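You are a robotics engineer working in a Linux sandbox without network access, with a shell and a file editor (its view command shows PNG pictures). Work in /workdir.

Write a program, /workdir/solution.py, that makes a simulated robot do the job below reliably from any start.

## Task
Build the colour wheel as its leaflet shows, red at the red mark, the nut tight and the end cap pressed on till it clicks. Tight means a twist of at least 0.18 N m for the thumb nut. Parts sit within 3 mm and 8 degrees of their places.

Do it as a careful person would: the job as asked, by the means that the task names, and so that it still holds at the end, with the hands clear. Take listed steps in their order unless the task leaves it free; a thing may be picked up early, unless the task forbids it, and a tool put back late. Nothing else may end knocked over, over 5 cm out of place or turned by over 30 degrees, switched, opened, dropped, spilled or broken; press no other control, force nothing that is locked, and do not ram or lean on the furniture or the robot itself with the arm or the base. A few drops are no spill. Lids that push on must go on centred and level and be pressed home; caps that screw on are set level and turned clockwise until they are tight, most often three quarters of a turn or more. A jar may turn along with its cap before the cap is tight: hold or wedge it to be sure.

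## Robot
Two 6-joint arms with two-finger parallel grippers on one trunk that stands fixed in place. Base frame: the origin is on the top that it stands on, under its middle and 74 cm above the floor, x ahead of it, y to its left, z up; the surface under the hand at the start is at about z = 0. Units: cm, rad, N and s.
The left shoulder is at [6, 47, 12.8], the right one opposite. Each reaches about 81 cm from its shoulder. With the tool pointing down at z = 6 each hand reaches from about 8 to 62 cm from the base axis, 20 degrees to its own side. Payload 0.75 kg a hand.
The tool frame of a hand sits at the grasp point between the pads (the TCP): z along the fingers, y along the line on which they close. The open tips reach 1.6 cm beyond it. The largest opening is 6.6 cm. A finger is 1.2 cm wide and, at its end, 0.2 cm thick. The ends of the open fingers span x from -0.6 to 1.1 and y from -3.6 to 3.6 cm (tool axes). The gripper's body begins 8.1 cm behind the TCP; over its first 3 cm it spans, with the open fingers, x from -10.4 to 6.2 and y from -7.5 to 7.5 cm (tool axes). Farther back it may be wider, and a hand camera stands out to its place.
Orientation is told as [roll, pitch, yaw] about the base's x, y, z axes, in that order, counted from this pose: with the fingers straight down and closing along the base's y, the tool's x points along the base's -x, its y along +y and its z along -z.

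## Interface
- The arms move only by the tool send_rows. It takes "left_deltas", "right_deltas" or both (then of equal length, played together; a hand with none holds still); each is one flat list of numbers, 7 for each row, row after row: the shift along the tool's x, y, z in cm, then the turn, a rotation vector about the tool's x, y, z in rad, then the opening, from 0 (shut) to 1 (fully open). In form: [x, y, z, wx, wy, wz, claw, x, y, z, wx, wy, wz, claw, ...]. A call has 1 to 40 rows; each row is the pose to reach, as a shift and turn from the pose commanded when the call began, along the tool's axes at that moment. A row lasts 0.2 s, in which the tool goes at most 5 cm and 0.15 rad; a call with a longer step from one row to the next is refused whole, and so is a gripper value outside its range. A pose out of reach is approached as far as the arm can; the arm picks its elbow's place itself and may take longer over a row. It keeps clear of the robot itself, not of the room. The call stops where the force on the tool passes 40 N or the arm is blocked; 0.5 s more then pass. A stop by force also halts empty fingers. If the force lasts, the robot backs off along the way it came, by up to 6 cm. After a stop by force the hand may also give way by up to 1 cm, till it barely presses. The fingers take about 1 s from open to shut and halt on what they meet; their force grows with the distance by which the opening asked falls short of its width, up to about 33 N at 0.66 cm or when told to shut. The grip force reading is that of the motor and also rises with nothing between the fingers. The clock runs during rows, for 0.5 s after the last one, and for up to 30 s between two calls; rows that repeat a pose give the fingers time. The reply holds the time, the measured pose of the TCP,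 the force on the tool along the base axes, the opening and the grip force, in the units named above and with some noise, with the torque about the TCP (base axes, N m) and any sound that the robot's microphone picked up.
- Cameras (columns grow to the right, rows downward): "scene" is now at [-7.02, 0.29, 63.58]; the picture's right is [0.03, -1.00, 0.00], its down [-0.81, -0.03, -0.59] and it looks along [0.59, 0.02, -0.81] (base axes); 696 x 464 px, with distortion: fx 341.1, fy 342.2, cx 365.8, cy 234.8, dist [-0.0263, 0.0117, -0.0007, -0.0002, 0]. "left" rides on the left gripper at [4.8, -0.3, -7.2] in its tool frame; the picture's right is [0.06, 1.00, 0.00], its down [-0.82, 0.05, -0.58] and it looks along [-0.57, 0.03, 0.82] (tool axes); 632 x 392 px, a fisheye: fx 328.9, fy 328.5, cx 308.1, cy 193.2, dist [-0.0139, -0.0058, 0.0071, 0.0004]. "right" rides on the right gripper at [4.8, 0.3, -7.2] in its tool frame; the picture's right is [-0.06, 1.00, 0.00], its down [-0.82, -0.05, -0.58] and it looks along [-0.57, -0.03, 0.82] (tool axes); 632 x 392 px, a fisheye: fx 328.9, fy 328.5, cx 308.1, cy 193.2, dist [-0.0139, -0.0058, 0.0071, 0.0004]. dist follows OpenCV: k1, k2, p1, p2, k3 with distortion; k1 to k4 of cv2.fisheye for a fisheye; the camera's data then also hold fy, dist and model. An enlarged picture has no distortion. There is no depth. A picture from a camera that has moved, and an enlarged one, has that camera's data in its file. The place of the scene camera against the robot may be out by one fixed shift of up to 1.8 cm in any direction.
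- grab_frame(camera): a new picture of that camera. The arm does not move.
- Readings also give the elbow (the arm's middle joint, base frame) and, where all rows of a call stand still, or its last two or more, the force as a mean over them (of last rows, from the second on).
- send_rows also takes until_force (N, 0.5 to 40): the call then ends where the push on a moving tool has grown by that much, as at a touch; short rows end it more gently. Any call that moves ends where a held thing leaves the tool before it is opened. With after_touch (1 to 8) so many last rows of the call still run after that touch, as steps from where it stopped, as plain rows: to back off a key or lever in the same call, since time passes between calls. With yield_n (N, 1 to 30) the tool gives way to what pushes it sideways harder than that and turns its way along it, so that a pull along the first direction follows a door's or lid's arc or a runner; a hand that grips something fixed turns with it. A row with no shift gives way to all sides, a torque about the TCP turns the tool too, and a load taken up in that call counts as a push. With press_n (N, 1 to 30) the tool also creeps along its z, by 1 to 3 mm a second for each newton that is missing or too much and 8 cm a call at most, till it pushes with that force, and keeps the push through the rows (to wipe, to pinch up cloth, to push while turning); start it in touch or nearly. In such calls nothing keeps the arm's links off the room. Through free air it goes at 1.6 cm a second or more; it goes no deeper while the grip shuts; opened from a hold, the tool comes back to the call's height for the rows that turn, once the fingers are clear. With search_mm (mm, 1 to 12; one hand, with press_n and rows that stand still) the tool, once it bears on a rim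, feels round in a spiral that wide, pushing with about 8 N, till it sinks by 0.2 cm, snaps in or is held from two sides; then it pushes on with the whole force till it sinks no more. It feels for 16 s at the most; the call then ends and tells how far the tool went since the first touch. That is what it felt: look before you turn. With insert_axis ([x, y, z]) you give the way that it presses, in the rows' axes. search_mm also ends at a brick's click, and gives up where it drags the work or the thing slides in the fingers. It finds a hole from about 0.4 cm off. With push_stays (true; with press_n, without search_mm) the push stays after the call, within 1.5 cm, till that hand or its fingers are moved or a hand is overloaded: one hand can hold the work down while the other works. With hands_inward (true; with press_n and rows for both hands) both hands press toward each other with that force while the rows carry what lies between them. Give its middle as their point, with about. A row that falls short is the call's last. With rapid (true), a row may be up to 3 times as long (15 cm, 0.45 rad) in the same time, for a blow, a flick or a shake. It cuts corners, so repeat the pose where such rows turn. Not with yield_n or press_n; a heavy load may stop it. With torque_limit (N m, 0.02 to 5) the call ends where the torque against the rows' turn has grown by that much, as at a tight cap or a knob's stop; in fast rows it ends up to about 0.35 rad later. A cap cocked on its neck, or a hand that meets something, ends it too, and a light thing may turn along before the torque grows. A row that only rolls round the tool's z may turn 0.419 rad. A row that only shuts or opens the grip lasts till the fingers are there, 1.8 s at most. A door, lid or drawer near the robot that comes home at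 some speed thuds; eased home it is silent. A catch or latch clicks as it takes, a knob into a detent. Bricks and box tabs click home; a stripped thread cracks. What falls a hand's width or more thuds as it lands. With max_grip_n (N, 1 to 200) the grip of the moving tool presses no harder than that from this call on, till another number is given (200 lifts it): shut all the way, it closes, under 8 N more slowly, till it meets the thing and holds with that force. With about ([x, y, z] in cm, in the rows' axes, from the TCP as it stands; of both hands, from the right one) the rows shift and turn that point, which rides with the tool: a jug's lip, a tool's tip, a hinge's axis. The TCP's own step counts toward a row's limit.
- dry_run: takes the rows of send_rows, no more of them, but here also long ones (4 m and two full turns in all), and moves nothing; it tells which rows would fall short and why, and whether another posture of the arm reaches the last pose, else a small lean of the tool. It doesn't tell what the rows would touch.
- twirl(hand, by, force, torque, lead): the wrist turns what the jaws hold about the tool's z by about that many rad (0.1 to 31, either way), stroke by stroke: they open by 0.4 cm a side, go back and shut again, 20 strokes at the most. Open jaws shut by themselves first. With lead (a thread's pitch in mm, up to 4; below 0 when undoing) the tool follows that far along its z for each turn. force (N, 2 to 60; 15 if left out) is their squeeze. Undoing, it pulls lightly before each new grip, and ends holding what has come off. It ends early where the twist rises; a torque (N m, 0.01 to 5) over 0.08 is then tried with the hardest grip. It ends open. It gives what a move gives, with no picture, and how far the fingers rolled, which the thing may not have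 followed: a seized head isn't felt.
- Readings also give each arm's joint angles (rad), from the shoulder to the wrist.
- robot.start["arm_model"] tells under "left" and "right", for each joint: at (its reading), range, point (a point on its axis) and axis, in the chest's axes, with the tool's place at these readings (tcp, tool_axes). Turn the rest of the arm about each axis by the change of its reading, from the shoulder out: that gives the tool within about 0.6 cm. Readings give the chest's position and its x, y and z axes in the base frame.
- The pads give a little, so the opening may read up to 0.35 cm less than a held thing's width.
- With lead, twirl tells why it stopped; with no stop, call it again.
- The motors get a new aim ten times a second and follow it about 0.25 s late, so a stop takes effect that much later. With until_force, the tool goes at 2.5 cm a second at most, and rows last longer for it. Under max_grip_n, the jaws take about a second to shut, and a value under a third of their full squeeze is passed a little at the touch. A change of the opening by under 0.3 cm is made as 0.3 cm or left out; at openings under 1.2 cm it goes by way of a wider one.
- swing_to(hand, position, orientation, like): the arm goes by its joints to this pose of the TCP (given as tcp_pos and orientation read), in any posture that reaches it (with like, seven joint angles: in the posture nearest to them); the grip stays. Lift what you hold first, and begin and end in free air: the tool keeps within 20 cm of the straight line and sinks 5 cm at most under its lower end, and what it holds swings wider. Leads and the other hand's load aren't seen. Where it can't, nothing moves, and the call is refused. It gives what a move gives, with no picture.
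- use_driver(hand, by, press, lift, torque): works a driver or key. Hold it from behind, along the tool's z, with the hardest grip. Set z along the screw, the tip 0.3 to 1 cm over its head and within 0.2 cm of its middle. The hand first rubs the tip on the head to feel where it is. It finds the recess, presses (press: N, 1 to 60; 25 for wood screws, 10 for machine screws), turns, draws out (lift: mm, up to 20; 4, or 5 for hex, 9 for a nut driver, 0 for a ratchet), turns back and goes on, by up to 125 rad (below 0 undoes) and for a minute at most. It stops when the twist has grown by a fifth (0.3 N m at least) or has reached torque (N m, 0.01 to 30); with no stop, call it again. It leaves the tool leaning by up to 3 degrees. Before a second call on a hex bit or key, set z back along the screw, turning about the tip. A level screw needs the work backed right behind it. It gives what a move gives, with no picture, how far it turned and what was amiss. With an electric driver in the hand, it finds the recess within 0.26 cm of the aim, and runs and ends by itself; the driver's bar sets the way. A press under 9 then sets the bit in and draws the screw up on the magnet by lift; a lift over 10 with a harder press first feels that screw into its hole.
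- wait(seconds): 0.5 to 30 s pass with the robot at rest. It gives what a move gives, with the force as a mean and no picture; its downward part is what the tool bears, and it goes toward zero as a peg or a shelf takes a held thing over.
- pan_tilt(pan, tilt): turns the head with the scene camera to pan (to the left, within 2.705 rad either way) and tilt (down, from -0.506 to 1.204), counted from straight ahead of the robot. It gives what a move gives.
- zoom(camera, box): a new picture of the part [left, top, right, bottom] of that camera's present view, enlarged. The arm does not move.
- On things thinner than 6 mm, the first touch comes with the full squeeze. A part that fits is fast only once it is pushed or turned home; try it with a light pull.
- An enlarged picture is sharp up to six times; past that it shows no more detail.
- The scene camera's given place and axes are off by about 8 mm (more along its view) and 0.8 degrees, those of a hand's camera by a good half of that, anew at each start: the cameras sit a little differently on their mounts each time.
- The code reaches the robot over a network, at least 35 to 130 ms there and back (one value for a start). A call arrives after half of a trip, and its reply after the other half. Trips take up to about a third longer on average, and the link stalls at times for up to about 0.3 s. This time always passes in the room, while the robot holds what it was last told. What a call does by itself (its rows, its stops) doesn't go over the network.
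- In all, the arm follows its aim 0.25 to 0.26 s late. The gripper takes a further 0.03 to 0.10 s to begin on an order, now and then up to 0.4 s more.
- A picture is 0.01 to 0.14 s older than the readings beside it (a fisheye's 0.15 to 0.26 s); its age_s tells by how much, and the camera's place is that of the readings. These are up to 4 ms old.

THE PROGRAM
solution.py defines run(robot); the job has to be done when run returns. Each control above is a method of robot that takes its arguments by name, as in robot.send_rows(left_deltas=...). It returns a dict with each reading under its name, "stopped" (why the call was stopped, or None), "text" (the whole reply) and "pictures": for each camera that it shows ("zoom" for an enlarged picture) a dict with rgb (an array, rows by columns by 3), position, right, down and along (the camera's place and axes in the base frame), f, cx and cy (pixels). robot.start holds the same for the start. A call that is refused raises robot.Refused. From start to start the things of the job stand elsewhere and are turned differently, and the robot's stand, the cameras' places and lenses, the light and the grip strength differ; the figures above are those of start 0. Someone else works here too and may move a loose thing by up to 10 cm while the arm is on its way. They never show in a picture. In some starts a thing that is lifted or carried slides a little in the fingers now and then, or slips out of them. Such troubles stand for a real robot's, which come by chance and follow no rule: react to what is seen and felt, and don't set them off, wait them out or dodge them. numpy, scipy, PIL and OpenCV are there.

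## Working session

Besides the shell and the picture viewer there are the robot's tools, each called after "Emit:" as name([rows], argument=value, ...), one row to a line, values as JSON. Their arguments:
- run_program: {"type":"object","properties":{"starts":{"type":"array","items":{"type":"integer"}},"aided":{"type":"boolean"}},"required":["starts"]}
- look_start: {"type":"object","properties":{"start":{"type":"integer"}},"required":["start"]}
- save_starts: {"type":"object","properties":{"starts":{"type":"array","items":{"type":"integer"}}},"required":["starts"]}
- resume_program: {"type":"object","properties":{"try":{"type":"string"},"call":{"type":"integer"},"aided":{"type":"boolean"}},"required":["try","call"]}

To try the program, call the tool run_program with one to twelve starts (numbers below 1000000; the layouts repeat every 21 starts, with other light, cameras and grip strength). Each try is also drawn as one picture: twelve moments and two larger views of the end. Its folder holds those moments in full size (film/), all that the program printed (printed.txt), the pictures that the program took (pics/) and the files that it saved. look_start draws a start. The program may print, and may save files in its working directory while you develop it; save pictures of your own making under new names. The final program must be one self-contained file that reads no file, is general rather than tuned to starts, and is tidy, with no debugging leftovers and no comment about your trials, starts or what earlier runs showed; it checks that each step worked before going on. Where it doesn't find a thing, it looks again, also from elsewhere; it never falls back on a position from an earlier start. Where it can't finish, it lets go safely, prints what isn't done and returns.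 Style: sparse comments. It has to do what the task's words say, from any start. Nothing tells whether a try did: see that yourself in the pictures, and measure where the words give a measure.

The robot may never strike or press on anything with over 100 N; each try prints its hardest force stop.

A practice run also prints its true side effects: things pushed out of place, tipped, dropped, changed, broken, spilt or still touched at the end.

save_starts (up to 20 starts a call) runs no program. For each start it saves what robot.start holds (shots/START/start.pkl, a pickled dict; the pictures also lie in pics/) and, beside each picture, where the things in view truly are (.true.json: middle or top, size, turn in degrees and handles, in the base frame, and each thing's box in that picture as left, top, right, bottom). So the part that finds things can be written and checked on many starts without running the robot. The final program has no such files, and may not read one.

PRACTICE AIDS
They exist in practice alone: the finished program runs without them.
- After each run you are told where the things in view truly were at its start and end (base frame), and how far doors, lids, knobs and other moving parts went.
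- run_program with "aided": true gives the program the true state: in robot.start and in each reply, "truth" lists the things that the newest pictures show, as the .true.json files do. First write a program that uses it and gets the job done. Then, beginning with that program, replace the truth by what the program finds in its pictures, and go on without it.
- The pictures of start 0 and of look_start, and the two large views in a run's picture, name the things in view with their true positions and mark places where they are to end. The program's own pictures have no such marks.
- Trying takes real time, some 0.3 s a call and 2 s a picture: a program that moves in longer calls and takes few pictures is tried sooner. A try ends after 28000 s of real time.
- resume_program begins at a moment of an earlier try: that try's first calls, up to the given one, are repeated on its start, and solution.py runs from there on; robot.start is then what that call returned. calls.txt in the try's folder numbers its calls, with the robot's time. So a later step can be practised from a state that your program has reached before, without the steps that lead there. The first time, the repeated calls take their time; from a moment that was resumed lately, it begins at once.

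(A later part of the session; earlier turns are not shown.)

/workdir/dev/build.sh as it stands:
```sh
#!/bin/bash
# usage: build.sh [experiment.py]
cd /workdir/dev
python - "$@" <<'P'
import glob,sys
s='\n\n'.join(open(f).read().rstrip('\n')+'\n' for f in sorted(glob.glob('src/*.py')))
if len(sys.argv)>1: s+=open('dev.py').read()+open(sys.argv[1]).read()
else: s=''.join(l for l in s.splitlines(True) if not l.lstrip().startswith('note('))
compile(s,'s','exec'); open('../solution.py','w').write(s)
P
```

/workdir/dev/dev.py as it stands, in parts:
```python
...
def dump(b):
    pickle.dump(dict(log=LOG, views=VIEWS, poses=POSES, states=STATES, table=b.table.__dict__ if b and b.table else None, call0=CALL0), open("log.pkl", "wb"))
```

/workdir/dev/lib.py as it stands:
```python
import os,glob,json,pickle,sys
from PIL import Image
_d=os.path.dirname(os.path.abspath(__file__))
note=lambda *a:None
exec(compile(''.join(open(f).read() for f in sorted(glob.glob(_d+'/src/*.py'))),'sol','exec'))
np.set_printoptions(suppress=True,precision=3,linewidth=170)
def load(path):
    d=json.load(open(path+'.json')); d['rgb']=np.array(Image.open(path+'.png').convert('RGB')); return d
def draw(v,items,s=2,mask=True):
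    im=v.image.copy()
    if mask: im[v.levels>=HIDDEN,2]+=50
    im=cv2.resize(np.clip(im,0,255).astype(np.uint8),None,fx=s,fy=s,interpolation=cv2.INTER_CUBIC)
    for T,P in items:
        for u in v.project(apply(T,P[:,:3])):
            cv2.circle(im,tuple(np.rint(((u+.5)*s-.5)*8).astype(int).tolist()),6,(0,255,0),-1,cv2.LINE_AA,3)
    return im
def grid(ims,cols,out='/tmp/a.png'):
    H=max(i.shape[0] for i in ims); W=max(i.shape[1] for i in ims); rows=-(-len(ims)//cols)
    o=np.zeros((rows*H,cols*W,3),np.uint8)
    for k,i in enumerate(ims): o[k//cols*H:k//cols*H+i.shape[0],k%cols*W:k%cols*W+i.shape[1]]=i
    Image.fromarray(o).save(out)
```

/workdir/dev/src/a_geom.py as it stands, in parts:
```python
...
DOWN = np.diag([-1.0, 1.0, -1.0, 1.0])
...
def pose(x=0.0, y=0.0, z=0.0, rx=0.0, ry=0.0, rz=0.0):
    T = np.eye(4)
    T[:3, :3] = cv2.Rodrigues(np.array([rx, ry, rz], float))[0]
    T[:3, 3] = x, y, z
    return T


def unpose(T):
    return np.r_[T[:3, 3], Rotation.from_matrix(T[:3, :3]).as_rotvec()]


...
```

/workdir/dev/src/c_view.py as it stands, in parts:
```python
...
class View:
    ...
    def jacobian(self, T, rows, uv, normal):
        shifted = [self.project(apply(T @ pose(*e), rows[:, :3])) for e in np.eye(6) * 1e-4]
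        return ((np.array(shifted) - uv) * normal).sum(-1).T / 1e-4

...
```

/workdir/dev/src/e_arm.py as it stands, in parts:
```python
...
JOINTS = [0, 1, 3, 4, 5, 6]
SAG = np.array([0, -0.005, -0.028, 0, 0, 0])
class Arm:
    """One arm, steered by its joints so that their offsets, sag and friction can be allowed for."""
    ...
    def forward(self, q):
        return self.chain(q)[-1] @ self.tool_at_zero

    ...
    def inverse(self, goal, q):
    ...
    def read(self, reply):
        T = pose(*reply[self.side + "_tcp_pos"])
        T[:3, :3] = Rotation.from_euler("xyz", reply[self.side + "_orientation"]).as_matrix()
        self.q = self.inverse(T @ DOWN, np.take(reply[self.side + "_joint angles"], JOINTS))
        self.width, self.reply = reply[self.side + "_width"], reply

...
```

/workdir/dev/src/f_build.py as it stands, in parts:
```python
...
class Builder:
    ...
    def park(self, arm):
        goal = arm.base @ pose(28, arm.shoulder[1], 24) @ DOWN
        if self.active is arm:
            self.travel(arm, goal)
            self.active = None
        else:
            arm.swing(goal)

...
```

Emit:
run_program(starts=[0])

```text
start 0: the program ran to its end; ended at 183 s after 100 calls; force stops 0; side effects: none; picture: runs/007_start0/film.png
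truly, at the start (base frame, cm): red colour block middle [21.7, -15.4, 1.7], turned -22.0 degrees; orange colour block middle [34.1, -38.0, 1.7], turned -107.0 degrees; yellow colour block middle [14.7, 8.2, 0.8], turned -122.0 degrees; green colour block middle [36.3, 23.0, 1.7], turned -90.0 degrees; teal colour block middle [33.5, -23.7, 1.7], turned -82.0 degrees; blue colour block middle [17.9, 36.0, 1.2], turned -56.0 degrees; purple colour block middle [21.0, -32.5, 1.7], turned 53.0 degrees; pink colour block middle [48.9, 34.6, 1.7], turned -9.0 degrees; white shade block middle [41.9, 22.3, 2.3], turned -96.0 degrees; grey shade block middle [43.4, -39.1, 2.3], turned 50.0 degrees; black shade block middle [35.2, 41.2, 2.3], turned 90.0 degrees; brown shade block middle [41.1, -17.3, 2.3], turned -84.0 degrees; wooden hub middle [48.7, 14.8, 2.8], turned -90.0 degrees; pointer middle [49.0, 2.5, 1.3], turned 96.0 degrees; steel collar middle [46.8, -12.3, 1.3], turned -180.0 degrees; thumb nut middle [49.7, -20.2, 1.6], turned -90.0 degrees
truly, at the end (base frame, cm): red colour block middle [39.5, 0.4, 3.5], turned -89.0 degrees; orange colour block middle [37.3, -4.7, 3.5], turned -135.0 degrees; yellow colour block middle [14.7, 8.2, 0.8], turned -122.0 degrees; green colour block middle [36.3, 23.0, 1.7], turned -90.0 degrees; teal colour block middle [33.5, -23.7, 1.7], turned -82.0 degrees; blue colour block middle [17.9, 36.0, 1.2], turned -56.0 degrees; purple colour block middle [21.0, -32.5, 1.7], turned 53.0 degrees; pink colour block middle [48.9, 34.6, 1.7], turned -9.0 degrees; white shade block middle [41.9, 22.3, 2.3], turned -96.0 degrees; grey shade block middle [43.4, -39.1, 2.3], turned 50.0 degrees; black shade block middle [35.2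, 41.2, 2.3], turned 90.0 degrees; brown shade block middle [41.1, -17.3, 2.3], turned -84.0 degrees; wooden hub middle [48.7, 14.8, 2.8], turned -90.0 degrees; pointer middle [49.0, 2.5, 1.3], turned 96.0 degrees; steel collar middle [46.8, -12.3, 1.3], turned -180.0 degrees; thumb nut middle [49.7, -20.2, 1.6], turned -90.0 degrees
True /workdir/runs/007_start0
```

```bash
cd /workdir; cat runs/007_start0/notes.txt; tail -3 runs/007_start0/calls.txt | cut -c1-200
```

```text
#23 calib left [2.18 0.9  0.9  0.91 0.58 1.67] [32.84  0.62  2.83 -0.    0.    0.01] [ 0.    0.14 -0.07 -1.57 -0.95 -0.59] [ 0.    0.43  0.38  0.   -0.01 -0.  ] 3
#36 calib right [0.85 0.62 0.7  0.45 0.98 0.72] [32.54  0.12  2.92  0.    0.   -0.  ] [ 0.    0.06 -0.35 -0.6   0.23  0.18] [ 0.62  0.19 -0.54 -0.01  0.   -0.  ] 3
#36 spans [(np.float64(23.0), np.float64(56.0)), (np.float64(-41.5), np.float64(43.0))] 43.83
#36 red block [-10.31 -15.5   -1.92   1.04  -0.95 -21.11]
#36 orange block [   2.29  -38.59   -2.07    0.72   -1.21 -106.73]
#36 yellow block [ -17.35    7.78   -2.71    0.09   -0.11 -121.69]
#36 green block [  4.31  22.73  -1.82   0.58  -0.75 -90.4 ]
#36 teal block [  1.51 -24.01  -1.83   0.76  -0.63 -81.96]
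#36 blue block [-13.92  35.88  -2.37   0.15 -11.02 -55.8 ]
#36 purple block [-11.27 -32.84  -2.01  -2.4   -0.92  52.7 ]
#36 pink block [16.67 34.51 -1.79  0.38 -0.05 -9.37]
#36 white block [ 10.    22.01  -1.8    0.27  -0.29 -96.11]
#36 grey block [ 11.18 -39.34  -1.99  -1.06  -0.82  50.47]
#36 black block [ 2.95 41.17 -2.14  0.13 -0.94 90.55]
#36 brown block [  9.24 -17.62  -1.84   0.21  -0.68 -84.4 ]
#36 hub [16.45 14.49 -1.76 -0.04  0.19  1.72]
#36 pointer [16.95  2.22 -1.96  0.16 -0.27 96.71]
#36 collar [ 14.57 -12.6   -1.78  -0.07   0.04   0.08]
#36 thumb nut [ 17.49 -20.49  -1.79  -0.01  -0.08   0.15]
#36 end cap [17.5  23.02 -1.8   0.05  0.08  0.08]
#36 CHECKPOINT ready
#36 plan red block 4.38 right [ -0.07   0.     2.08  17.97  -0.   179.1 ] [-10.31 -15.5   -1.92   1.04  -0.95 -21.11] [  7.45   0.     0.     0.     0.   -90.  ] True
#38 hover red block 0.97 [-10.35 -15.44  -1.82   0.43  -1.04 -21.64]
#40 close [-10.35 -15.45  -1.85   0.29  -0.63 -21.58] 0.99 0.98
#43 at grip [ 0.11 -0.16 -0.23  0.44 -0.19  0.06]
#44 width 3.91 33.3
#47 hold [-0.12  0.11 -0.08 -0.31 -0.01  2.26] 0.93 106
#47 wheel [0.04 0.05 0.04 0.03 0.05 0.05] 0.92 145
#54 over [-0.08  0.21  1.98  0.35  0.57  0.29]
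#62 aimed [ 0.09 -0.05  1.26  0.61 -0.07  0.35]
#63 in [-0.01  0.03  0.87 -0.06 -0.04 -0.02] [-6.1, -9.4, 6.3]
#64 down [ 0.07 -0.06 -0.06 -0.29 -0.2  -0.08] [0.7, -1.1, 8.9]
#66 CHECKPOINT 0
#66 plan orange block 2.3 right [ -0.3    0.     1.95   0.     0.   180.  ] [   2.29  -38.59   -2.07    0.72   -1.21 -106.73] [   5.26   -5.26    0.      0.     -0.   -135.  ] True
#68 hover orange block 0.81 [   2.02  -38.39   -1.89   -0.02   -0.6  -106.75]
#70 close [   2.05  -38.39   -1.88    0.13   -0.73 -106.66] 0.9 0.9
#73 at grip [ 0.02  0.07 -0.    0.29 -0.04 -0.19]
#74 width 3.92 32.9
#77 hold [-0.05  0.08 -0.01 -0.23 -0.08  0.26] 0.96 111
#77 wheel [-0.01  0.04 -0.02  0.09  0.12  0.07] 0.93 148
#79 over [ 0.09  0.3   1.99 -0.05  0.33 -0.16]
#87 aimed [ 0.05 -0.05  1.42  0.46  0.16  0.24]
#88 in [-0.02 -0.04  0.3   0.06  0.1  -0.02] [0.0, 0.1, 4.3]
#89 down [-0.05 -0.08  0.01 -0.06  0.21 -0.02] [3.5, 3.5, 11.3]
#91 CHECKPOINT 1
#91 plan yellow block 2.96 right [ -0.3    0.     1.95   0.     0.   180.  ] [ -17.35    7.78   -2.71    0.09   -0.11 -121.69] [   0.     -7.44    0.      0.      0.   -180.  ] True
#93 hover yellow block 0.82 [ -17.76    7.92   -2.76   -0.52    0.64 -121.87]
#95 close [ -17.36    7.85   -2.74   -0.86    1.88 -122.09] 0.97 0.97
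#98 at grip [ -1.06  -3.03 -10.36   1.47  -0.14   1.37]
#99 width 0.0 23.3
Traceback (most recent call last):
  File "solution.py", line 1176, in run
    b.assemble(b.parts[i]); check(b, i)
    ~~~~~~~~~~^^^^^^^^^^^^
  File "solution.py", line 1069, in assemble
    hold = self.pick(arm, part, grip, source)
  File "solution.py", line 1008, in pick
    arm.glide(raised(arm.tool, 4), 1.0)
    ~~~~~~~~~^^^^^^^^^^^^^^^^^^^^^^^^^^
  File "solution.py", line 702, in glide
    path = [self.need(start @ pose(*way * k / count)) for k in range(1, count + 1)]
            ~~~~~~~~~^^^^^^^^^^^^^^^^^^^^^^^^^^^^^^^^
  File "solution.py", line 651, in need
    raise Trouble(f"the {self.side} hand can't reach its goal")
<run_path>.Trouble: the right hand can't reach its goal
98 179.6 s send_rows
99 181.2 s send_rows
100 183.2 s send_rows
```

```bash
cd /workdir/dev; export OMP_NUM_THREADS=1 OPENBLAS_NUM_THREADS=1; cat > j1.py <<'E'
from lib import *
import types
run,h,a,b=sys.argv[1],sys.argv[2],int(sys.argv[3]),int(sys.argv[4])
d=pickle.load(open(f'../runs/{run}/log.pkl','rb')); log=d['log']
st=pickle.load(open(f'../shots/{int(run.split("start")[1])%21%20}/start.pkl','rb'))
A=Arm(types.SimpleNamespace(start=st),h); np.set_printoptions(precision=1,formatter={'float':lambda x:f'{x:6.1f}'})
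cmd=A.forward(A.q+SAG); q=A.q; qc=q+SAG
for i,(n,kw,r) in enumerate(log,1):
    if n!='send_rows' or h+'_deltas' not in kw: continue
    rows=kw[h+'_deltas']; cmd=cmd@pose(*rows[-7:-1]); A.read(r); q2=A.inverse(cmd,A.q+SAG)
    if a<=i<=b: print(i,len(rows)//7,'dc',np.clip((q2-qc)*1000,-99,99),'dq',np.clip((A.q-q)*1000,-99,99),'lag',(q2-A.q)*1000, r[h+'_tcp_pos'] if len(sys.argv)>5 else '')
    q,qc=A.q,q2
E
python j1.py 007_start0 right 38 65; python j1.py 007_start0 right 92 100 1; python - <<'E'
import pickle
d=pickle.load(open('../runs/007_start0/log.pkl','rb'))
for i in (96,97): print(d['log'][i][2]['text'][-620:])
E
```

```text
39 5 dc [  14.5   90.8   31.9    9.3  -84.3   -7.5] dq [   6.0   73.4   35.6   11.6  -88.7  -12.7] lag [   0.9    3.4  -32.4   -2.2   13.2   -1.2] 
41 2 dc [  -0.0    0.0   -0.0    0.0    0.0   -0.0] dq [   1.7    3.0    2.4    0.1    2.8   -0.4] lag [  -0.8    0.4  -34.8   -2.3   10.3   -0.7] 
42 4 dc [ -11.0   32.3   12.7   11.2  -40.8  -15.6] dq [  -2.9   36.4   -0.2    6.1  -27.7  -10.1] lag [  -8.8   -3.7  -22.0    2.7   -2.7   -6.2] 
43 2 dc [  -1.7  -21.7   13.4    7.0  -25.3   -8.2] dq [  -7.5   -3.1    9.4   12.3  -23.7  -14.5] lag [  -3.1  -22.4  -17.9   -2.5   -4.2    0.1] 
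44 2 dc [  -0.0   -0.0    0.0    0.0    0.0   -0.0] dq [  -0.5   -4.7    3.9    3.3   -3.9   -5.1] lag [  -2.6  -17.7  -21.9   -5.8   -0.3    5.2] 
45 6 dc [   0.0  -55.0  -52.9   -9.0   80.8   18.1] dq [   0.2  -51.2  -34.9  -10.8   71.5   18.6] lag [  -2.8  -21.5  -39.9   -3.9    9.0    4.8] 
46 17 dc [ -88.0   99.0  -99.0  -99.0   99.0   99.0] dq [ -93.0   99.0  -99.0  -99.0   99.0   99.0] lag [   2.1    8.7  -73.1   -3.8   25.9    5.3] 
48 2 dc [   6.7  -41.5   -5.8  -10.4  -13.6   42.5] dq [   3.7   -3.2  -25.1  -10.6    0.3   42.5] lag [   5.2  -29.5  -53.8   -3.6   12.0    5.3] 
49 2 dc [   3.1   -6.8   43.2   -0.0   -9.0   -0.1] dq [   3.4  -12.5   40.3   -1.4  -18.0    2.4] lag [   4.9  -23.8  -50.8   -2.2   21.0    2.9] 
50 2 dc [   0.0   40.2  -41.5    6.2   16.2   -7.5] dq [   1.0   15.4  -29.1    7.4   16.8   -5.5] lag [   4.0    1.0  -63.2   -3.4   20.3    0.9] 
51 2 dc [  -8.1  -42.2   30.9  -11.7  -13.5   11.2] dq [   0.4  -19.9   18.0  -11.2   -6.2    9.8] lag [  -4.6  -21.3  -50.3   -3.9   13.0    2.3] 
52 2 dc [  -1.7   44.7  -30.9   11.3    1.0  -14.1] dq [   0.0   19.5  -16.2    9.1   -0.6   -9.9] lag [  -6.3    4.0  -65.0   -1.8   14.5   -1.9] 
53 2 dc [  -1.6  -41.8   29.3   -9.6   -0.3   11.3] dq [  -0.5  -12.0   12.3  -13.1   -1.0   10.2] lag [  -7.5  -25.9  -48.1    1.7   15.2   -0.9] 
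54 2 dc [   0.0   -0.0    0.0   11.9   -5.3  -14.6] dq [  -0.0   -7.8   15.2   12.1  -19.0  -13.3] lag [  -7.5  -18.1  -63.3    1.5   28.9   -2.2] 
55 4 dc [  -1.2   39.4   -8.8   -8.0    6.1   11.9] dq [  -2.2   11.5   -2.5   -1.3    7.6    0.0] lag [  -6.5    9.9  -69.6   -5.2   27.5    9.7] 
56 2 dc [  13.3  -37.6   33.8   -1.5  -20.1    7.9] dq [   2.1   -8.8   18.2   -3.1   -9.4   12.7] lag [   4.7  -18.9  -54.1   -3.6   16.8    4.9] 
57 2 dc [   3.2   37.8  -27.8    7.7   -3.8  -12.5] dq [   3.6   13.5  -16.4    6.2   -3.8   -4.9] lag [   4.3    5.4  -65.4   -2.1   16.8   -2.7] 
58 2 dc [   0.1  -42.3   32.0  -10.3   -0.2   -0.2] dq [   1.5  -12.1   15.4   -5.0    0.6   -1.2] lag [   2.9  -24.8  -48.8   -7.5   16.0   -1.7] 
59 2 dc [   0.0    0.0   -0.0   -4.6   -6.0   -0.1] dq [  -0.2   -3.0    6.6   -7.4  -10.4    0.9] lag [   3.1  -21.8  -55.5   -4.6   20.3   -2.6] 
60 2 dc [   0.0   -0.0    0.0    9.5   -2.5    0.2] dq [   1.0   -2.3    4.4    5.4   -8.3   -2.9] lag [   2.0  -19.5  -59.9   -0.6   26.2    0.5] 
61 2 dc [   0.0    0.0   -0.0  -10.5    7.3   -0.3] dq [   0.1   -1.0    1.5   -5.8    4.0   -0.0] lag [   1.9  -18.5  -61.4   -5.2   29.4    0.2] 
62 2 dc [   0.0   -0.0    0.0    7.0  -10.2    0.2] dq [   0.1   -0.3    0.3   -0.0    0.0    0.2] lag [   1.8  -18.2  -61.7    1.8   19.1    0.3] 
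63 7 dc [  -8.4   41.1  -10.0    9.2   -7.3    5.9] dq [  -3.5   14.9  -14.5    9.1    6.3    2.3] lag [  -3.1    8.1  -57.2    1.9    5.5    3.8] 
64 7 dc [   7.8    4.6   36.1    0.5  -19.6  -10.4] dq [  -0.2    6.5   19.2    2.3  -20.8   -2.1] lag [   4.9    6.3  -40.3    0.1    6.8   -4.5] 
65 2 dc [  -0.0   -0.0    0.0    0.0   -0.0   -0.0] dq [   0.1    0.3   -0.8   -0.0    0.5    0.2] lag [   4.8    6.0  -39.5    0.1    6.3   -4.7] 
92 21 dc [  99.0   99.0  -99.0   -1.7   99.0   99.0] dq [  99.0   99.0  -99.0    4.0   99.0   99.0] lag [  71.6   -7.5  108.4   -8.7 -156.4   39.1] [18.6, 7.13, 12.36]
94 11 dc [  64.0   99.0   90.7   12.2  -99.0   38.2] dq [   0.1    1.1   -0.7   -0.5   -7.7    2.0] lag [ 135.4  124.5  199.8    4.0 -345.8   75.3] [18.64, 7.29, 12.32]
96 2 dc [  -0.0   -0.0    0.0    0.0   -0.0   -0.0] dq [   0.4    0.1    0.2    2.8   -1.3    0.7] lag [ 135.0  124.4  199.6    1.2 -344.5   74.7] [18.57, 7.33, 12.31]
97 23 dc [  53.0   99.0  -15.3   29.0  -99.0   19.2] dq [   0.0   -0.1    0.5   -0.0   -0.4   -0.0] lag [ 188.0  306.8  183.9   30.2 -521.7   93.9] [18.57, 7.33, 12.3]
98 23 dc [  56.1   99.0  -99.0   25.3  -42.6   23.9] dq [   0.0    0.6   -0.8    0.0    0.2    0.0] lag [ 244.0  614.6  -92.5   55.4 -564.5  117.7] [18.57, 7.34, 12.29]
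99 2 dc [  -0.0    0.0    0.0    0.0   -0.0   -0.0] dq [  -0.0   -0.3    8.0   -1.7  -12.4   -0.3] lag [ 244.1  614.9 -100.5   57.2 -552.1  118.0] [18.63, 7.44, 12.07]
100 2 dc [  -0.0    0.0    0.0    0.0   -0.0   -0.0] dq [  -0.1   -0.5    5.0   -1.4   -8.2    0.7] lag [ 244.1  615.4 -105.5   58.6 -543.9  117.4] [18.68, 7.51, 11.95]
ight_tcp_pos: [18.57, 7.33, 12.3]
right_orientation: [0.014, 0.0, 0.989]
right_ft_force: [-1.3, -5.2, -0.2]
right_wrist_torque: [-0.12, -0.05, 0.01]
right_width: 5.1
right_grip_force: 0.1
right_joint angles: [1.339, 0.81, 0.0, 0.656, 0.014, 1.67, 0.351]
right_elbow: [11.91, -21.9, 29.2]
right hand out of reach, approached as far as the arm can: row 1 (row 1: the arm would meet the robot's body; short by 1.2 cm and 0.035 rad)
right joints allow a turn about the tool's z of: [2.618, 0.0]
chest position: [-0.01, -0.0, 12.79]
chest axes: [[1.0, 0.0, 0.0], [0.0, 1.0, 0.0], [0.0, 0.0, 1.0]]
head pan, tilt: [0.0, 1.079]
ght_tcp_pos: [18.57, 7.34, 12.29]
right_orientation: [0.014, 0.0, 0.989]
right_ft_force: [-1.3, -4.8, -0.1]
right_wrist_torque: [-0.07, -0.05, 0.03]
right_width: 5.1
right_grip_force: 0.1
right_joint angles: [1.339, 0.81, 0.0, 0.656, 0.014, 1.67, 0.351]
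right_elbow: [11.91, -21.9, 29.2]
right hand out of reach, approached as far as the arm can: row 1 (row 1: the arm would meet the robot's body; short by 1.4 cm and 0.035 rad)
right joints allow a turn about the tool's z of: [2.618, 0.0]
chest position: [-0.01, -0.0, 12.79]
chest axes: [[1.0, 0.0, 0.0], [0.0, 1.0, 0.0], [0.0, 0.0, 1.0]]
head pan, tilt: [0.0, 1.079]
```

View /workdir/runs/007_start0/film.png

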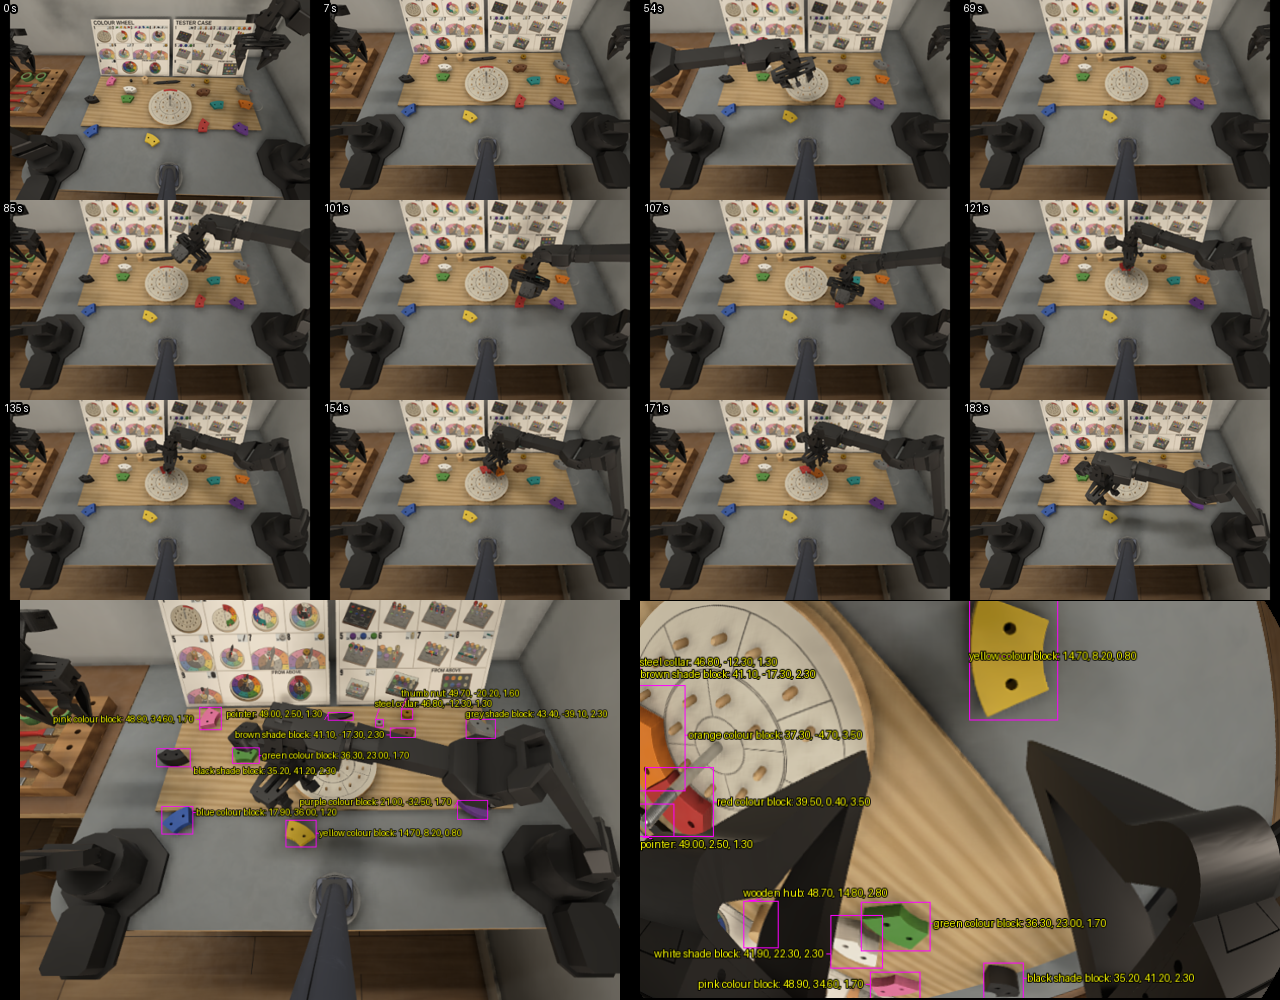

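```bash
cd /workdir/dev; export OMP_NUM_THREADS=1 OPENBLAS_NUM_THREADS=1; python j1.py 007_start0 right 66 91;  python - <<'E'
import pickle
d=pickle.load(open('../runs/007_start0/log.pkl','rb'))
for i,(n,k,r) in enumerate(d['log'],1):
    for l in r['text'].splitlines():
        if 'reach' in l or 'short' in l: print(i,l[:200])
for i in (46,50,54,62,64,80): print(i,d['log'][i-1][2]['right_joint angles'],d['log'][i-1][2]['t'])
E
```

```text
66 6 dc [   0.1  -48.7  -98.3   -7.3   99.0   20.3] dq [   0.3  -18.4  -78.9   -5.2   98.2   13.5] lag [   4.6  -24.3  -58.8   -2.0   12.3    2.1] 
67 18 dc [ -99.0  -99.0   99.0  -99.0  -99.0  -99.0] dq [ -99.0  -99.0   99.0  -99.0  -99.0  -99.0] lag [  -0.1  -17.0  -22.3    2.0   10.1    3.0] 
69 5 dc [  18.8   77.7   48.2    1.0  -77.0   27.8] dq [   5.2   61.7   46.2   -3.7  -71.0   20.2] lag [  13.5   -1.0  -20.3    6.7    4.1   10.5] 
71 2 dc [  -0.0    0.0   -0.0    0.0    0.0   -0.0] dq [   3.4    1.1    0.7   -0.6    1.0    5.7] lag [  10.1   -2.1  -21.0    7.3    3.1    4.8] 
72 5 dc [   6.0   34.5   24.7    4.0  -68.5   -7.0] dq [   5.7   35.1   21.1    4.3  -63.5   -1.9] lag [  10.4   -2.6  -17.4    7.0   -2.0   -0.3] 
73 2 dc [ -11.4    5.8    6.5   -8.2  -17.0   -2.7] dq [  -1.1    1.5   12.2   -5.4  -23.0   -1.5] lag [   0.2    1.7  -23.1    4.3    4.0   -1.5] 
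74 2 dc [  -0.0    0.0   -0.0    0.0    0.0   -0.0] dq [   0.4    0.6    0.6   -2.2    0.0    1.8] lag [  -0.2    1.1  -23.7    6.5    4.0   -3.3] 
75 6 dc [  -0.4  -78.8  -49.5    1.1   91.3    1.1] dq [   0.2  -62.1  -32.4    2.8   84.8   -4.9] lag [  -0.8  -15.6  -40.7    4.9   10.5    2.7] 
76 16 dc [  99.0   99.0  -99.0   14.1   99.0   99.0] dq [  99.0   99.0  -99.0   22.6   99.0   99.0] lag [   1.4   -0.2  -59.1   -3.6   14.1    4.1] 
78 2 dc [   2.0  -46.7   30.3  -19.2  -21.8    5.3] dq [   2.1  -25.7   23.2  -18.7  -29.3    7.6] lag [   1.3  -21.2  -52.0   -4.1   21.6    1.7] 
79 2 dc [  -0.0   -0.0    0.0   10.7   -0.9    0.3] dq [  -0.0    0.3   -0.8    5.6    3.8    0.8] lag [   1.3  -21.5  -51.2    1.0   16.8    1.2] 
80 4 dc [  -0.0   45.2  -22.8   -0.0   -7.2  -10.1] dq [   0.7   23.0  -22.8   -0.5   -4.1   -2.2] lag [   0.6    0.7  -51.1    1.5   13.7   -6.6] 
81 2 dc [   5.4  -36.9   39.3   -0.0   -2.0   12.9] dq [  -0.2  -15.0   38.2    6.8  -12.0   -2.8] lag [   6.2  -21.2  -50.1   -5.3   23.6    9.1] 
82 2 dc [   4.8   39.2  -41.5   -6.3   16.3    7.4] dq [   4.2   13.5  -23.3   -4.5   14.4    9.2] lag [   6.9    4.5  -68.2   -7.1   25.5    7.3] 
83 2 dc [   0.1  -35.4   24.6   -1.9  -10.7   -9.5] dq [   2.4   -6.3    2.5   -4.3   -4.7    0.3] lag [   4.7  -24.5  -46.1   -4.6   19.5   -2.5] 
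84 2 dc [   0.0    0.0   -0.0   -1.4    8.0   -0.0] dq [   0.8   -1.9    3.2   -1.0    6.0    1.0] lag [   3.9  -22.6  -49.3   -5.0   21.5   -3.5] 
85 2 dc [   0.0    0.0   -0.0   -2.3  -13.3   -0.0] dq [   1.8   -0.2   -0.1   -4.8   -4.2   -1.2] lag [   2.1  -22.4  -49.2   -2.5   12.3   -2.4] 
86 2 dc [   0.0    0.0   -0.0   -1.9   -3.0   -0.0] dq [   0.1    0.1   -0.9    0.0    0.8    0.1] lag [   2.0  -22.6  -48.3   -4.4    8.6   -2.5] 
87 2 dc [   0.0    0.0   -0.0   -2.2   -2.6   -0.0] dq [   0.3   -1.2    1.2   -0.3   -1.9    0.4] lag [   1.6  -21.4  -49.5   -6.3    7.9   -2.9] 
88 8 dc [  -7.3   38.4   14.1   14.6  -20.3   -2.4] dq [  -3.2   12.8   15.2    7.3  -28.0    0.1] lag [  -2.4    4.1  -50.6    1.1   15.6   -5.5] 
89 4 dc [   0.0    6.7   11.8   -0.0  -18.5    0.2] dq [  -0.2    2.4    5.7    1.8  -10.3   -0.7] lag [  -2.2    8.5  -44.5   -0.7    7.4   -4.6] 
90 2 dc [   0.0   -0.0    0.0   -0.0   -0.0    0.0] dq [   0.2   -0.7    0.9   -0.6   -4.2    0.3] lag [  -2.4    9.2  -45.4   -0.1   11.6   -5.0] 
91 6 dc [   0.3  -58.5  -79.1    0.1   84.4    1.1] dq [  -1.2  -26.5  -59.9    3.0   79.0   -1.4] lag [  -0.9  -22.8  -64.5   -3.0   17.0   -2.5] 
92 right hand out of reach, approached as far as the arm can: row 15 (row 15: the arm would meet the robot's body; short by 0.5 cm and 0.0 rad)
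94 right hand out of reach, approached as far as the arm can: row 1 (row 1: the arm would meet the robot's body; short by 0.7 cm and 0.0 rad)
97 right hand out of reach, approached as far as the arm can: row 1 (row 1: the arm would meet the robot's body; short by 1.2 cm and 0.035 rad)
98 right hand out of reach, approached as far as the arm can: row 1 (row 1: the arm would meet the robot's body; short by 1.4 cm and 0.035 rad)
46 [0.897, 0.763, 0.0, 0.953, 0.136, 1.278, -0.698] 114.1
50 [0.906, 0.761, 0.0, 0.941, 0.131, 1.276, -0.656] 117.2
54 [0.906, 0.742, 0.0, 0.97, 0.129, 1.248, -0.66] 121.0
62 [0.911, 0.738, 0.0, 0.998, 0.117, 1.229, -0.654] 129.0
64 [0.908, 0.759, 0.0, 1.004, 0.127, 1.213, -0.654] 132.9
80 [0.92, 0.684, 0.0, 1.093, 0.005, 1.356, 0.133] 157.6
```

```bash
cd /workdir/dev; export OMP_NUM_THREADS=1 OPENBLAS_NUM_THREADS=1; python - <<'E'
from lib import *
import types
d=pickle.load(open('../runs/007_start0/log.pkl','rb')); log=d['log']; h='right'
st=pickle.load(open(f'../shots/0/start.pkl','rb'))
A=Arm(types.SimpleNamespace(start=st),h); cmd=A.forward(A.q+SAG)
for i,(n,kw,r) in enumerate(log,1):
    if n!='send_rows' or h+'_deltas' not in kw: continue
    rows=kw[h+'_deltas']; cmd=cmd@pose(*rows[-7:-1]); A.read(r)
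    if 48<=i<=64: print(i,r['t'],np.take(r[h+'_joint angles'],JOINTS),((A.q-np.take(r[h+'_joint angles'],JOINTS))*1000).round(0),r[h+'_tcp_pos'],cmd[:3,3].round(2),r[h+'_ft_force'],r[h+'_wrist_torque'])
E
```

```text
48 115.3 [ 0.901  0.757  0.932  0.124  1.276 -0.653] [-1.  1. -1.  1.  0. -1.] [40.32, 0.16, 7.42] [40.76  1.12 10.93] [3.0, 2.3, -3.1] [-0.05, 0.12, 0.09]
49 116.3 [ 0.904  0.745  0.972  0.124  1.257 -0.653] [-0.  1. -0. -1.  1.  1.] [39.87, -0.16, 6.87] [40.18  0.66  9.88] [9.2, 11.1, -0.3] [-0.12, 0.04, -0.05]
50 117.2 [ 0.906  0.761  0.941  0.131  1.276 -0.656] [-1. -0.  1. -0. -1. -1.] [39.87, 0.18, 6.9] [40.35  1.09  8.88] [-8.1, -11.3, -2.5] [-0.01, -0.08, -0.06]
51 118.2 [ 0.906  0.744  0.958  0.12   1.271 -0.648] [-1. -3.  2. -0. -2.  1.] [39.9, -0.09, 7.45] [40.76  0.46 10.33] [9.8, 12.1, -0.4] [0.03, 0.08, 0.09]
52 119.1 [ 0.906  0.761  0.942  0.129  1.269 -0.658] [-1. -0.  2. -0. -1.  1.] [39.94, 0.24, 6.88] [40.98  0.92  8.78] [-8.6, -9.1, -1.2] [-0.07, 0.0, -0.08]
53 120.1 [ 0.906  0.749  0.955  0.117  1.267 -0.648] [-1. -0.  2. -1.  0.  1.] [40.03, -0.09, 7.14] [40.9   0.37 10.22] [7.1, 8.2, 0.1] [0.06, -0.04, 0.04]
54 121.0 [ 0.906  0.742  0.97   0.129  1.248 -0.66 ] [-1. -1.  2. -1.  0. -0.] [39.9, 0.09, 7.18] [40.79  0.59 10.27] [9.3, 12.2, -0.4] [-0.08, 0.03, -0.04]
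55 122.4 [ 0.902  0.752  0.97   0.127  1.255 -0.66 ] [ 1.  0. -1. -0.  1. -0.] [39.92, -0.12, 6.57] [40.92  0.4   8.21] [-2.5, -2.8, 1.5] [-0.09, 0.08, 0.05]
56 123.3 [ 0.906  0.745  0.986  0.122  1.246 -0.648] [-1. -2.  2.  1.  0.  0.] [39.75, -0.25, 6.5] [40.19  0.68  9.35] [9.1, 11.7, -1.1] [-0.09, 0.04, 0.0]
57 124.3 [ 0.909  0.757  0.97   0.129  1.243 -0.653] [-1. -0.  1.  1. -1.  0.] [39.73, 0.25, 6.29] [40.26  1.3   8.11] [-8.4, -10.8, -1.1] [-0.11, -0.04, -0.09]
58 125.2 [ 0.909  0.745  0.986  0.126  1.243 -0.653] [ 1. -0.  1. -1.  0. -1.] [39.54, -0.0, 6.47] [40.08  0.76  9.48] [8.5, 10.2, -0.5] [0.12, -0.02, -0.05]
59 126.2 [ 0.909  0.744  0.993  0.117  1.232 -0.653] [ 1. -2.  0.  0.  1.  0.] [39.7, -0.05, 6.44] [40.22  0.79  9.49] [8.5, 10.5, -0.2] [-0.04, 0.12, -0.05]
60 127.1 [ 0.911  0.738  0.998  0.122  1.223 -0.654] [-0.  1. -0.  1.  1. -2.] [39.62, 0.1, 6.47] [40.11  0.94  9.53] [9.8, 11.4, -0.3] [-0.08, 0.04, -0.06]
61 128.1 [ 0.911  0.738  0.998  0.117  1.227 -0.654] [-0.  0.  1. -0.  1. -2.] [39.63, -0.05, 6.45] [40.17  0.71  9.47] [7.4, 9.4, -1.0] [0.12, -0.01, -0.08]
62 129.0 [ 0.911  0.738  0.998  0.117  1.229 -0.654] [-0.  0.  1. -0. -0. -2.] [39.62, -0.05, 6.46] [40.2   0.95  9.53] [0.7, -0.2, -2.9] [0.02, -0.02, -0.05]
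63 131.0 [ 0.908  0.752  0.986  0.127  1.234 -0.654] [-1.  1. -1. -1.  1.  1.] [39.73, 0.05, 6.08] [40.59  0.91  7.5 ] [-6.1, -9.4, 6.3] [-0.31, 0.08, 0.08]
64 132.9 [ 0.908  0.759  1.004  0.127  1.213 -0.654] [-1.  0.  0.  1.  1. -1.] [39.65, -0.03, 5.15] [39.91  0.79  6.09] [0.7, -1.1, 8.9] [-0.23, 0.03, -0.07]
```

```bash
cd /workdir/dev; export OMP_NUM_THREADS=1 OPENBLAS_NUM_THREADS=1; cat > j2.py <<'E'
from lib import *
import types
np.set_printoptions(precision=1,formatter={'float':lambda x:f'{x:6.2f}'})
d=pickle.load(open('../runs/007_start0/log.pkl','rb')); log=d['log']; h='right'
st=pickle.load(open(f'../shots/0/start.pkl','rb'))
A=Arm(types.SimpleNamespace(start=st),h); cmd=A.forward(A.q+SAG)
for i,(n,kw,r) in enumerate(log,1):
    if n!='send_rows' or h+'_deltas' not in kw: continue
    rows=kw[h+'_deltas']; cmd=cmd@pose(*rows[-7:-1]); A.read(r)
    T,J=A.jacobian(A.q); tau=J.T@np.r_[np.array(r[h+'_ft_force'])/100,r[h+'_wrist_torque']]
    lag=(A.inverse(cmd,A.q+SAG)-A.q)*1000
    if 48<=i<=62 or 76<=i<=87: print(i,'tau',-tau,'lag',lag.round(0),'row',np.r_[np.array(rows[-7:-4])*10,np.array(rows[-4:-1])*1000])
E
python j2.py
```

```text
48 tau [  0.54  -1.72  -0.30   0.19   0.49   0.06] lag [  5.00 -29.00 -54.00  -4.00  12.00   5.00] row [-11.04  -2.01 -24.92  42.48 -42.47  27.37]
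49 tau [  0.60   0.56   3.23   0.06   2.72  -0.06] lag [  5.00 -24.00 -51.00  -2.00  21.00   3.00] row [  7.40   6.12   8.56 -16.14  22.28   1.18]
50 tau [  0.06  -2.23  -4.05   0.28  -2.76  -0.04] lag [  4.00   1.00 -63.00  -3.00  20.00   1.00] row [ -1.74  -1.18  10.78 -13.73   8.17  -5.96]
51 tau [  0.41   0.57   3.49  -0.06   3.01   0.07] lag [ -5.00 -21.00 -50.00  -4.00  13.00   2.00] row [  2.57  -4.59 -15.51  25.51 -12.79  14.52]
52 tau [ -0.89  -1.49  -3.39  -0.12  -2.55  -0.08] lag [ -6.00   4.00 -65.00  -2.00  15.00  -2.00] row [ -0.67  -1.30  16.33 -16.70   5.48  -7.65]
53 tau [  0.50   0.74   2.66   0.06   2.21   0.05] lag [ -8.00 -26.00 -48.00   2.00  15.00  -1.00] row [  1.80   0.16 -15.33  15.13  -4.75   8.65]
54 tau [  0.28   0.55   3.43  -0.06   2.92  -0.05] lag [ -7.00 -18.00 -63.00   2.00  29.00  -2.00] row [ -2.22   1.18  -0.01  -5.86 -11.18 -11.15]
55 tau [ -0.27   0.51  -0.53  -0.06  -0.82   0.03] lag [ -7.00  10.00 -70.00  -5.00  27.00  10.00] row [  7.18  -0.58  19.49 -14.98  34.34  14.49]
56 tau [  0.31   0.20   3.15  -0.02   2.79  -0.01] lag [  5.00 -19.00 -54.00  -4.00  17.00   5.00] row [ -4.95   7.15 -10.71  12.28 -18.68  -5.96]
57 tau [ -0.24  -1.59  -3.74   0.17  -2.78  -0.08] lag [  4.00   5.00 -65.00  -2.00  17.00  -3.00] row [ -3.00   0.11  13.55 -10.03   0.59 -12.13]
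58 tau [  0.62   0.66   3.17  -0.02   2.71  -0.05] lag [  3.00 -25.00 -49.00  -7.00  16.00  -2.00] row [  1.93   1.23 -14.67  13.78  -2.55  -4.65]
59 tau [  0.50   0.64   3.13  -0.07   2.55  -0.07] lag [  3.00 -22.00 -55.00  -5.00  20.00  -3.00] row [ -0.42  -1.41  -0.01   7.08  -2.12  -1.50]
60 tau [  0.84   0.69   3.49   0.10   2.87  -0.07] lag [  2.00 -19.00 -60.00  -1.00  26.00   1.00] row [ -1.49   1.12  -0.01  -5.62  -7.45   3.21]
61 tau [  0.39   0.28   2.70  -0.08   2.43  -0.08] lag [  2.00 -19.00 -61.00  -5.00  29.00   0.00] row [  2.36  -0.69  -0.02   3.45  11.82  -3.59]
62 tau [  0.45  -1.63  -0.87   0.18  -0.01  -0.05] lag [  2.00 -18.00 -62.00   2.00  19.00   0.00] row [ -2.43  -0.20  -0.01   0.99 -12.15   2.38]
76 tau [  0.40  -1.33  -3.42   0.25  -2.31   0.05] lag [  1.00  -0.00 -59.00  -4.00  14.00   4.00] row [-325.89  71.06  -0.13 -52.42  24.39 490.90]
78 tau [  0.04   0.67   3.51  -0.03   2.71   0.05] lag [  1.00 -21.00 -52.00  -4.00  22.00   2.00] row [  0.31  -2.52 -16.06  13.46 -40.43  -0.33]
79 tau [  0.41  -0.67   0.45   0.23   0.76   0.03] lag [  1.00 -21.00 -51.00   1.00  17.00   1.00] row [  0.10   2.11  -0.01 -10.57   0.51   2.34]
80 tau [  0.41  -0.50  -2.81   0.19  -2.19  -0.04] lag [  1.00   1.00 -51.00   2.00  14.00  -7.00] row [ -3.95   0.43  17.54   2.07  15.03  -9.91]
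81 tau [  0.59   0.50   3.05   0.33   2.36   0.08] lag [  6.00 -21.00 -50.00  -5.00  24.00   9.00] row [  7.47   1.99  -8.18  -0.15   0.40   7.52]
82 tau [  0.29  -1.24  -3.31   0.10  -2.24   0.03] lag [  7.00   5.00 -68.00  -7.00  26.00   7.00] row [ -4.47   1.98   8.80   7.93  12.99   1.37]
83 tau [  0.28   0.38   3.25   0.04   2.65  -0.02] lag [  5.00 -25.00 -46.00  -5.00  19.00  -2.00] row [  1.80  -0.60 -11.69  -1.21 -21.53  -9.94]
84 tau [  0.25   0.11   2.75   0.14   2.40  -0.08] lag [  4.00 -23.00 -49.00  -5.00  21.00  -4.00] row [  1.54  -0.49  -0.01   2.45   7.71  -0.30]
85 tau [  0.49  -1.36  -0.21   0.17   0.45   0.04] lag [  2.00 -22.00 -49.00  -2.00  12.00  -2.00] row [ -2.69  -0.07  -0.02   0.35 -13.49  -0.48]
86 tau [  0.22  -0.51   0.22   0.02   0.39   0.00] lag [  2.00 -23.00 -48.00  -4.00   9.00  -3.00] row [ -0.64  -0.28  -0.00   1.42  -3.19  -0.41]
87 tau [  0.26  -1.80  -1.96   0.02  -0.80  -0.06] lag [  2.00 -21.00 -49.00  -6.00   8.00  -3.00] row [ -0.57  -0.35  -0.00   1.74  -2.87  -0.47]
```

```bash
cd /workdir/dev; cat > x2.py <<'E'
def run(robot):
    import re
    b = Builder(robot)
    for a in b.arms: b.park(a)
    out=[]
    for a in b.arms:
        sgn=1 if a.side=='right' else -1
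        o=inv(a.forward(a.q+SAG+a.slack))
        for z in ((2,8) if sgn>0 else (2,)):
          for lean in ((0,0.3) if z==2 and sgn>0 else (0,)):
            for y in ((-40,-34,-28,-20,-12,-8,-4,0,4,8,12) if sgn>0 else (-8,0,8)):
                s=f'{a.side} z{z} lean{lean} y{y}:'
                for q6 in (0,1.57,-1.57,2.9) if not lean else (0,):
                    xs=np.arange(26,0,-1.0); rows=[]
                    for x in xs:
                        yaw=np.arctan2(y+47,x-6)*sgn-q6*sgn
                        T=pose(x,y*sgn,z,rz=yaw)@pose(ry=-lean)@DOWN
                        if not rows:
                            for k in (1,2):
                                rows+=[*unpose(o@pose(28,y*sgn*k/2+a.shoulder[1]*(1-k/2),12,rz=yaw*k/2)@DOWN),1.0]
                        rows+=[*unpose(o@T),1.0]
                    try: t=robot.dry_run(**{a.side+'_deltas':[float(v) for v in rows]})['text']
                    except robot.Refused as e: t='REF '+str(e)
                    out.append((a.side,z,lean,y,q6,t))
    pickle.dump(out,open('dry.pkl','wb')); print(out[0][-1]); print(out[24][-1])
E
./build.sh x2.py
```

```text
(no output)
```

Emit:
run_program(starts=[0])

```text
start 0: the program ran to its end; ended at 11 s after 113 calls; force stops 0; side effects: none; picture: runs/008_start0/film.png
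truly, at the start (base frame, cm): red colour block middle [21.7, -15.4, 1.7], turned -22.0 degrees; orange colour block middle [34.1, -38.0, 1.7], turned -107.0 degrees; yellow colour block middle [14.7, 8.2, 0.8], turned -122.0 degrees; green colour block middle [36.3, 23.0, 1.7], turned -90.0 degrees; teal colour block middle [33.5, -23.7, 1.7], turned -82.0 degrees; blue colour block middle [17.9, 36.0, 1.2], turned -56.0 degrees; purple colour block middle [21.0, -32.5, 1.7], turned 53.0 degrees; pink colour block middle [48.9, 34.6, 1.7], turned -9.0 degrees; white shade block middle [41.9, 22.3, 2.3], turned -96.0 degrees; grey shade block middle [43.4, -39.1, 2.3], turned 50.0 degrees; black shade block middle [35.2, 41.2, 2.3], turned 90.0 degrees; brown shade block middle [41.1, -17.3, 2.3], turned -84.0 degrees; wooden hub middle [48.7, 14.8, 2.8], turned -90.0 degrees; pointer middle [49.0, 2.5, 1.3], turned 96.0 degrees; steel collar middle [46.8, -12.3, 1.3], turned -180.0 degrees; thumb nut middle [49.7, -20.2, 1.6], turned -90.0 degrees
truly, at the end (base frame, cm): red colour block middle [21.7, -15.4, 1.7], turned -22.0 degrees; orange colour block middle [34.1, -38.0, 1.7], turned -107.0 degrees; yellow colour block middle [14.7, 8.2, 0.8], turned -122.0 degrees; green colour block middle [36.3, 23.0, 1.7], turned -90.0 degrees; teal colour block middle [33.5, -23.7, 1.7], turned -82.0 degrees; blue colour block middle [17.9, 36.0, 1.2], turned -56.0 degrees; purple colour block middle [21.0, -32.5, 1.7], turned 53.0 degrees; pink colour block middle [48.9, 34.6, 1.7], turned -9.0 degrees; white shade block middle [41.9, 22.3, 2.3], turned -96.0 degrees; grey shade block middle [43.4, -39.1, 2.3], turned 50.0 degrees; black shade block middle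 [35.2, 41.2, 2.3], turned 90.0 degrees; brown shade block middle [41.1, -17.3, 2.3], turned -84.0 degrees; wooden hub middle [48.7, 14.8, 2.8], turned -90.0 degrees; pointer middle [49.0, 2.5, 1.3], turned 96.0 degrees; steel collar middle [46.8, -12.3, 1.3], turned -180.0 degrees; thumb nut middle [49.7, -20.2, 1.6], turned -90.0 degrees
right hand would fall short: row 12, 13, 14, 15, 16, 17, 18, 19, 20, 21, 22, 23, 24, 25, 26, 27, 28 (row 12: the arm would meet the robot's body; short by 1.2 cm and 0.035 rad; no clear posture reaches the last pose from here)
right hand would fall short: row 13, 14, 15, 16, 17, 18, 19, 20, 21, 22, 23, 24, 25, 26, 27, 28 (row 13: the arm would meet the robot's body; short by 0.6 cm and 0.017 rad; no clear posture reaches the last pose from here)
```

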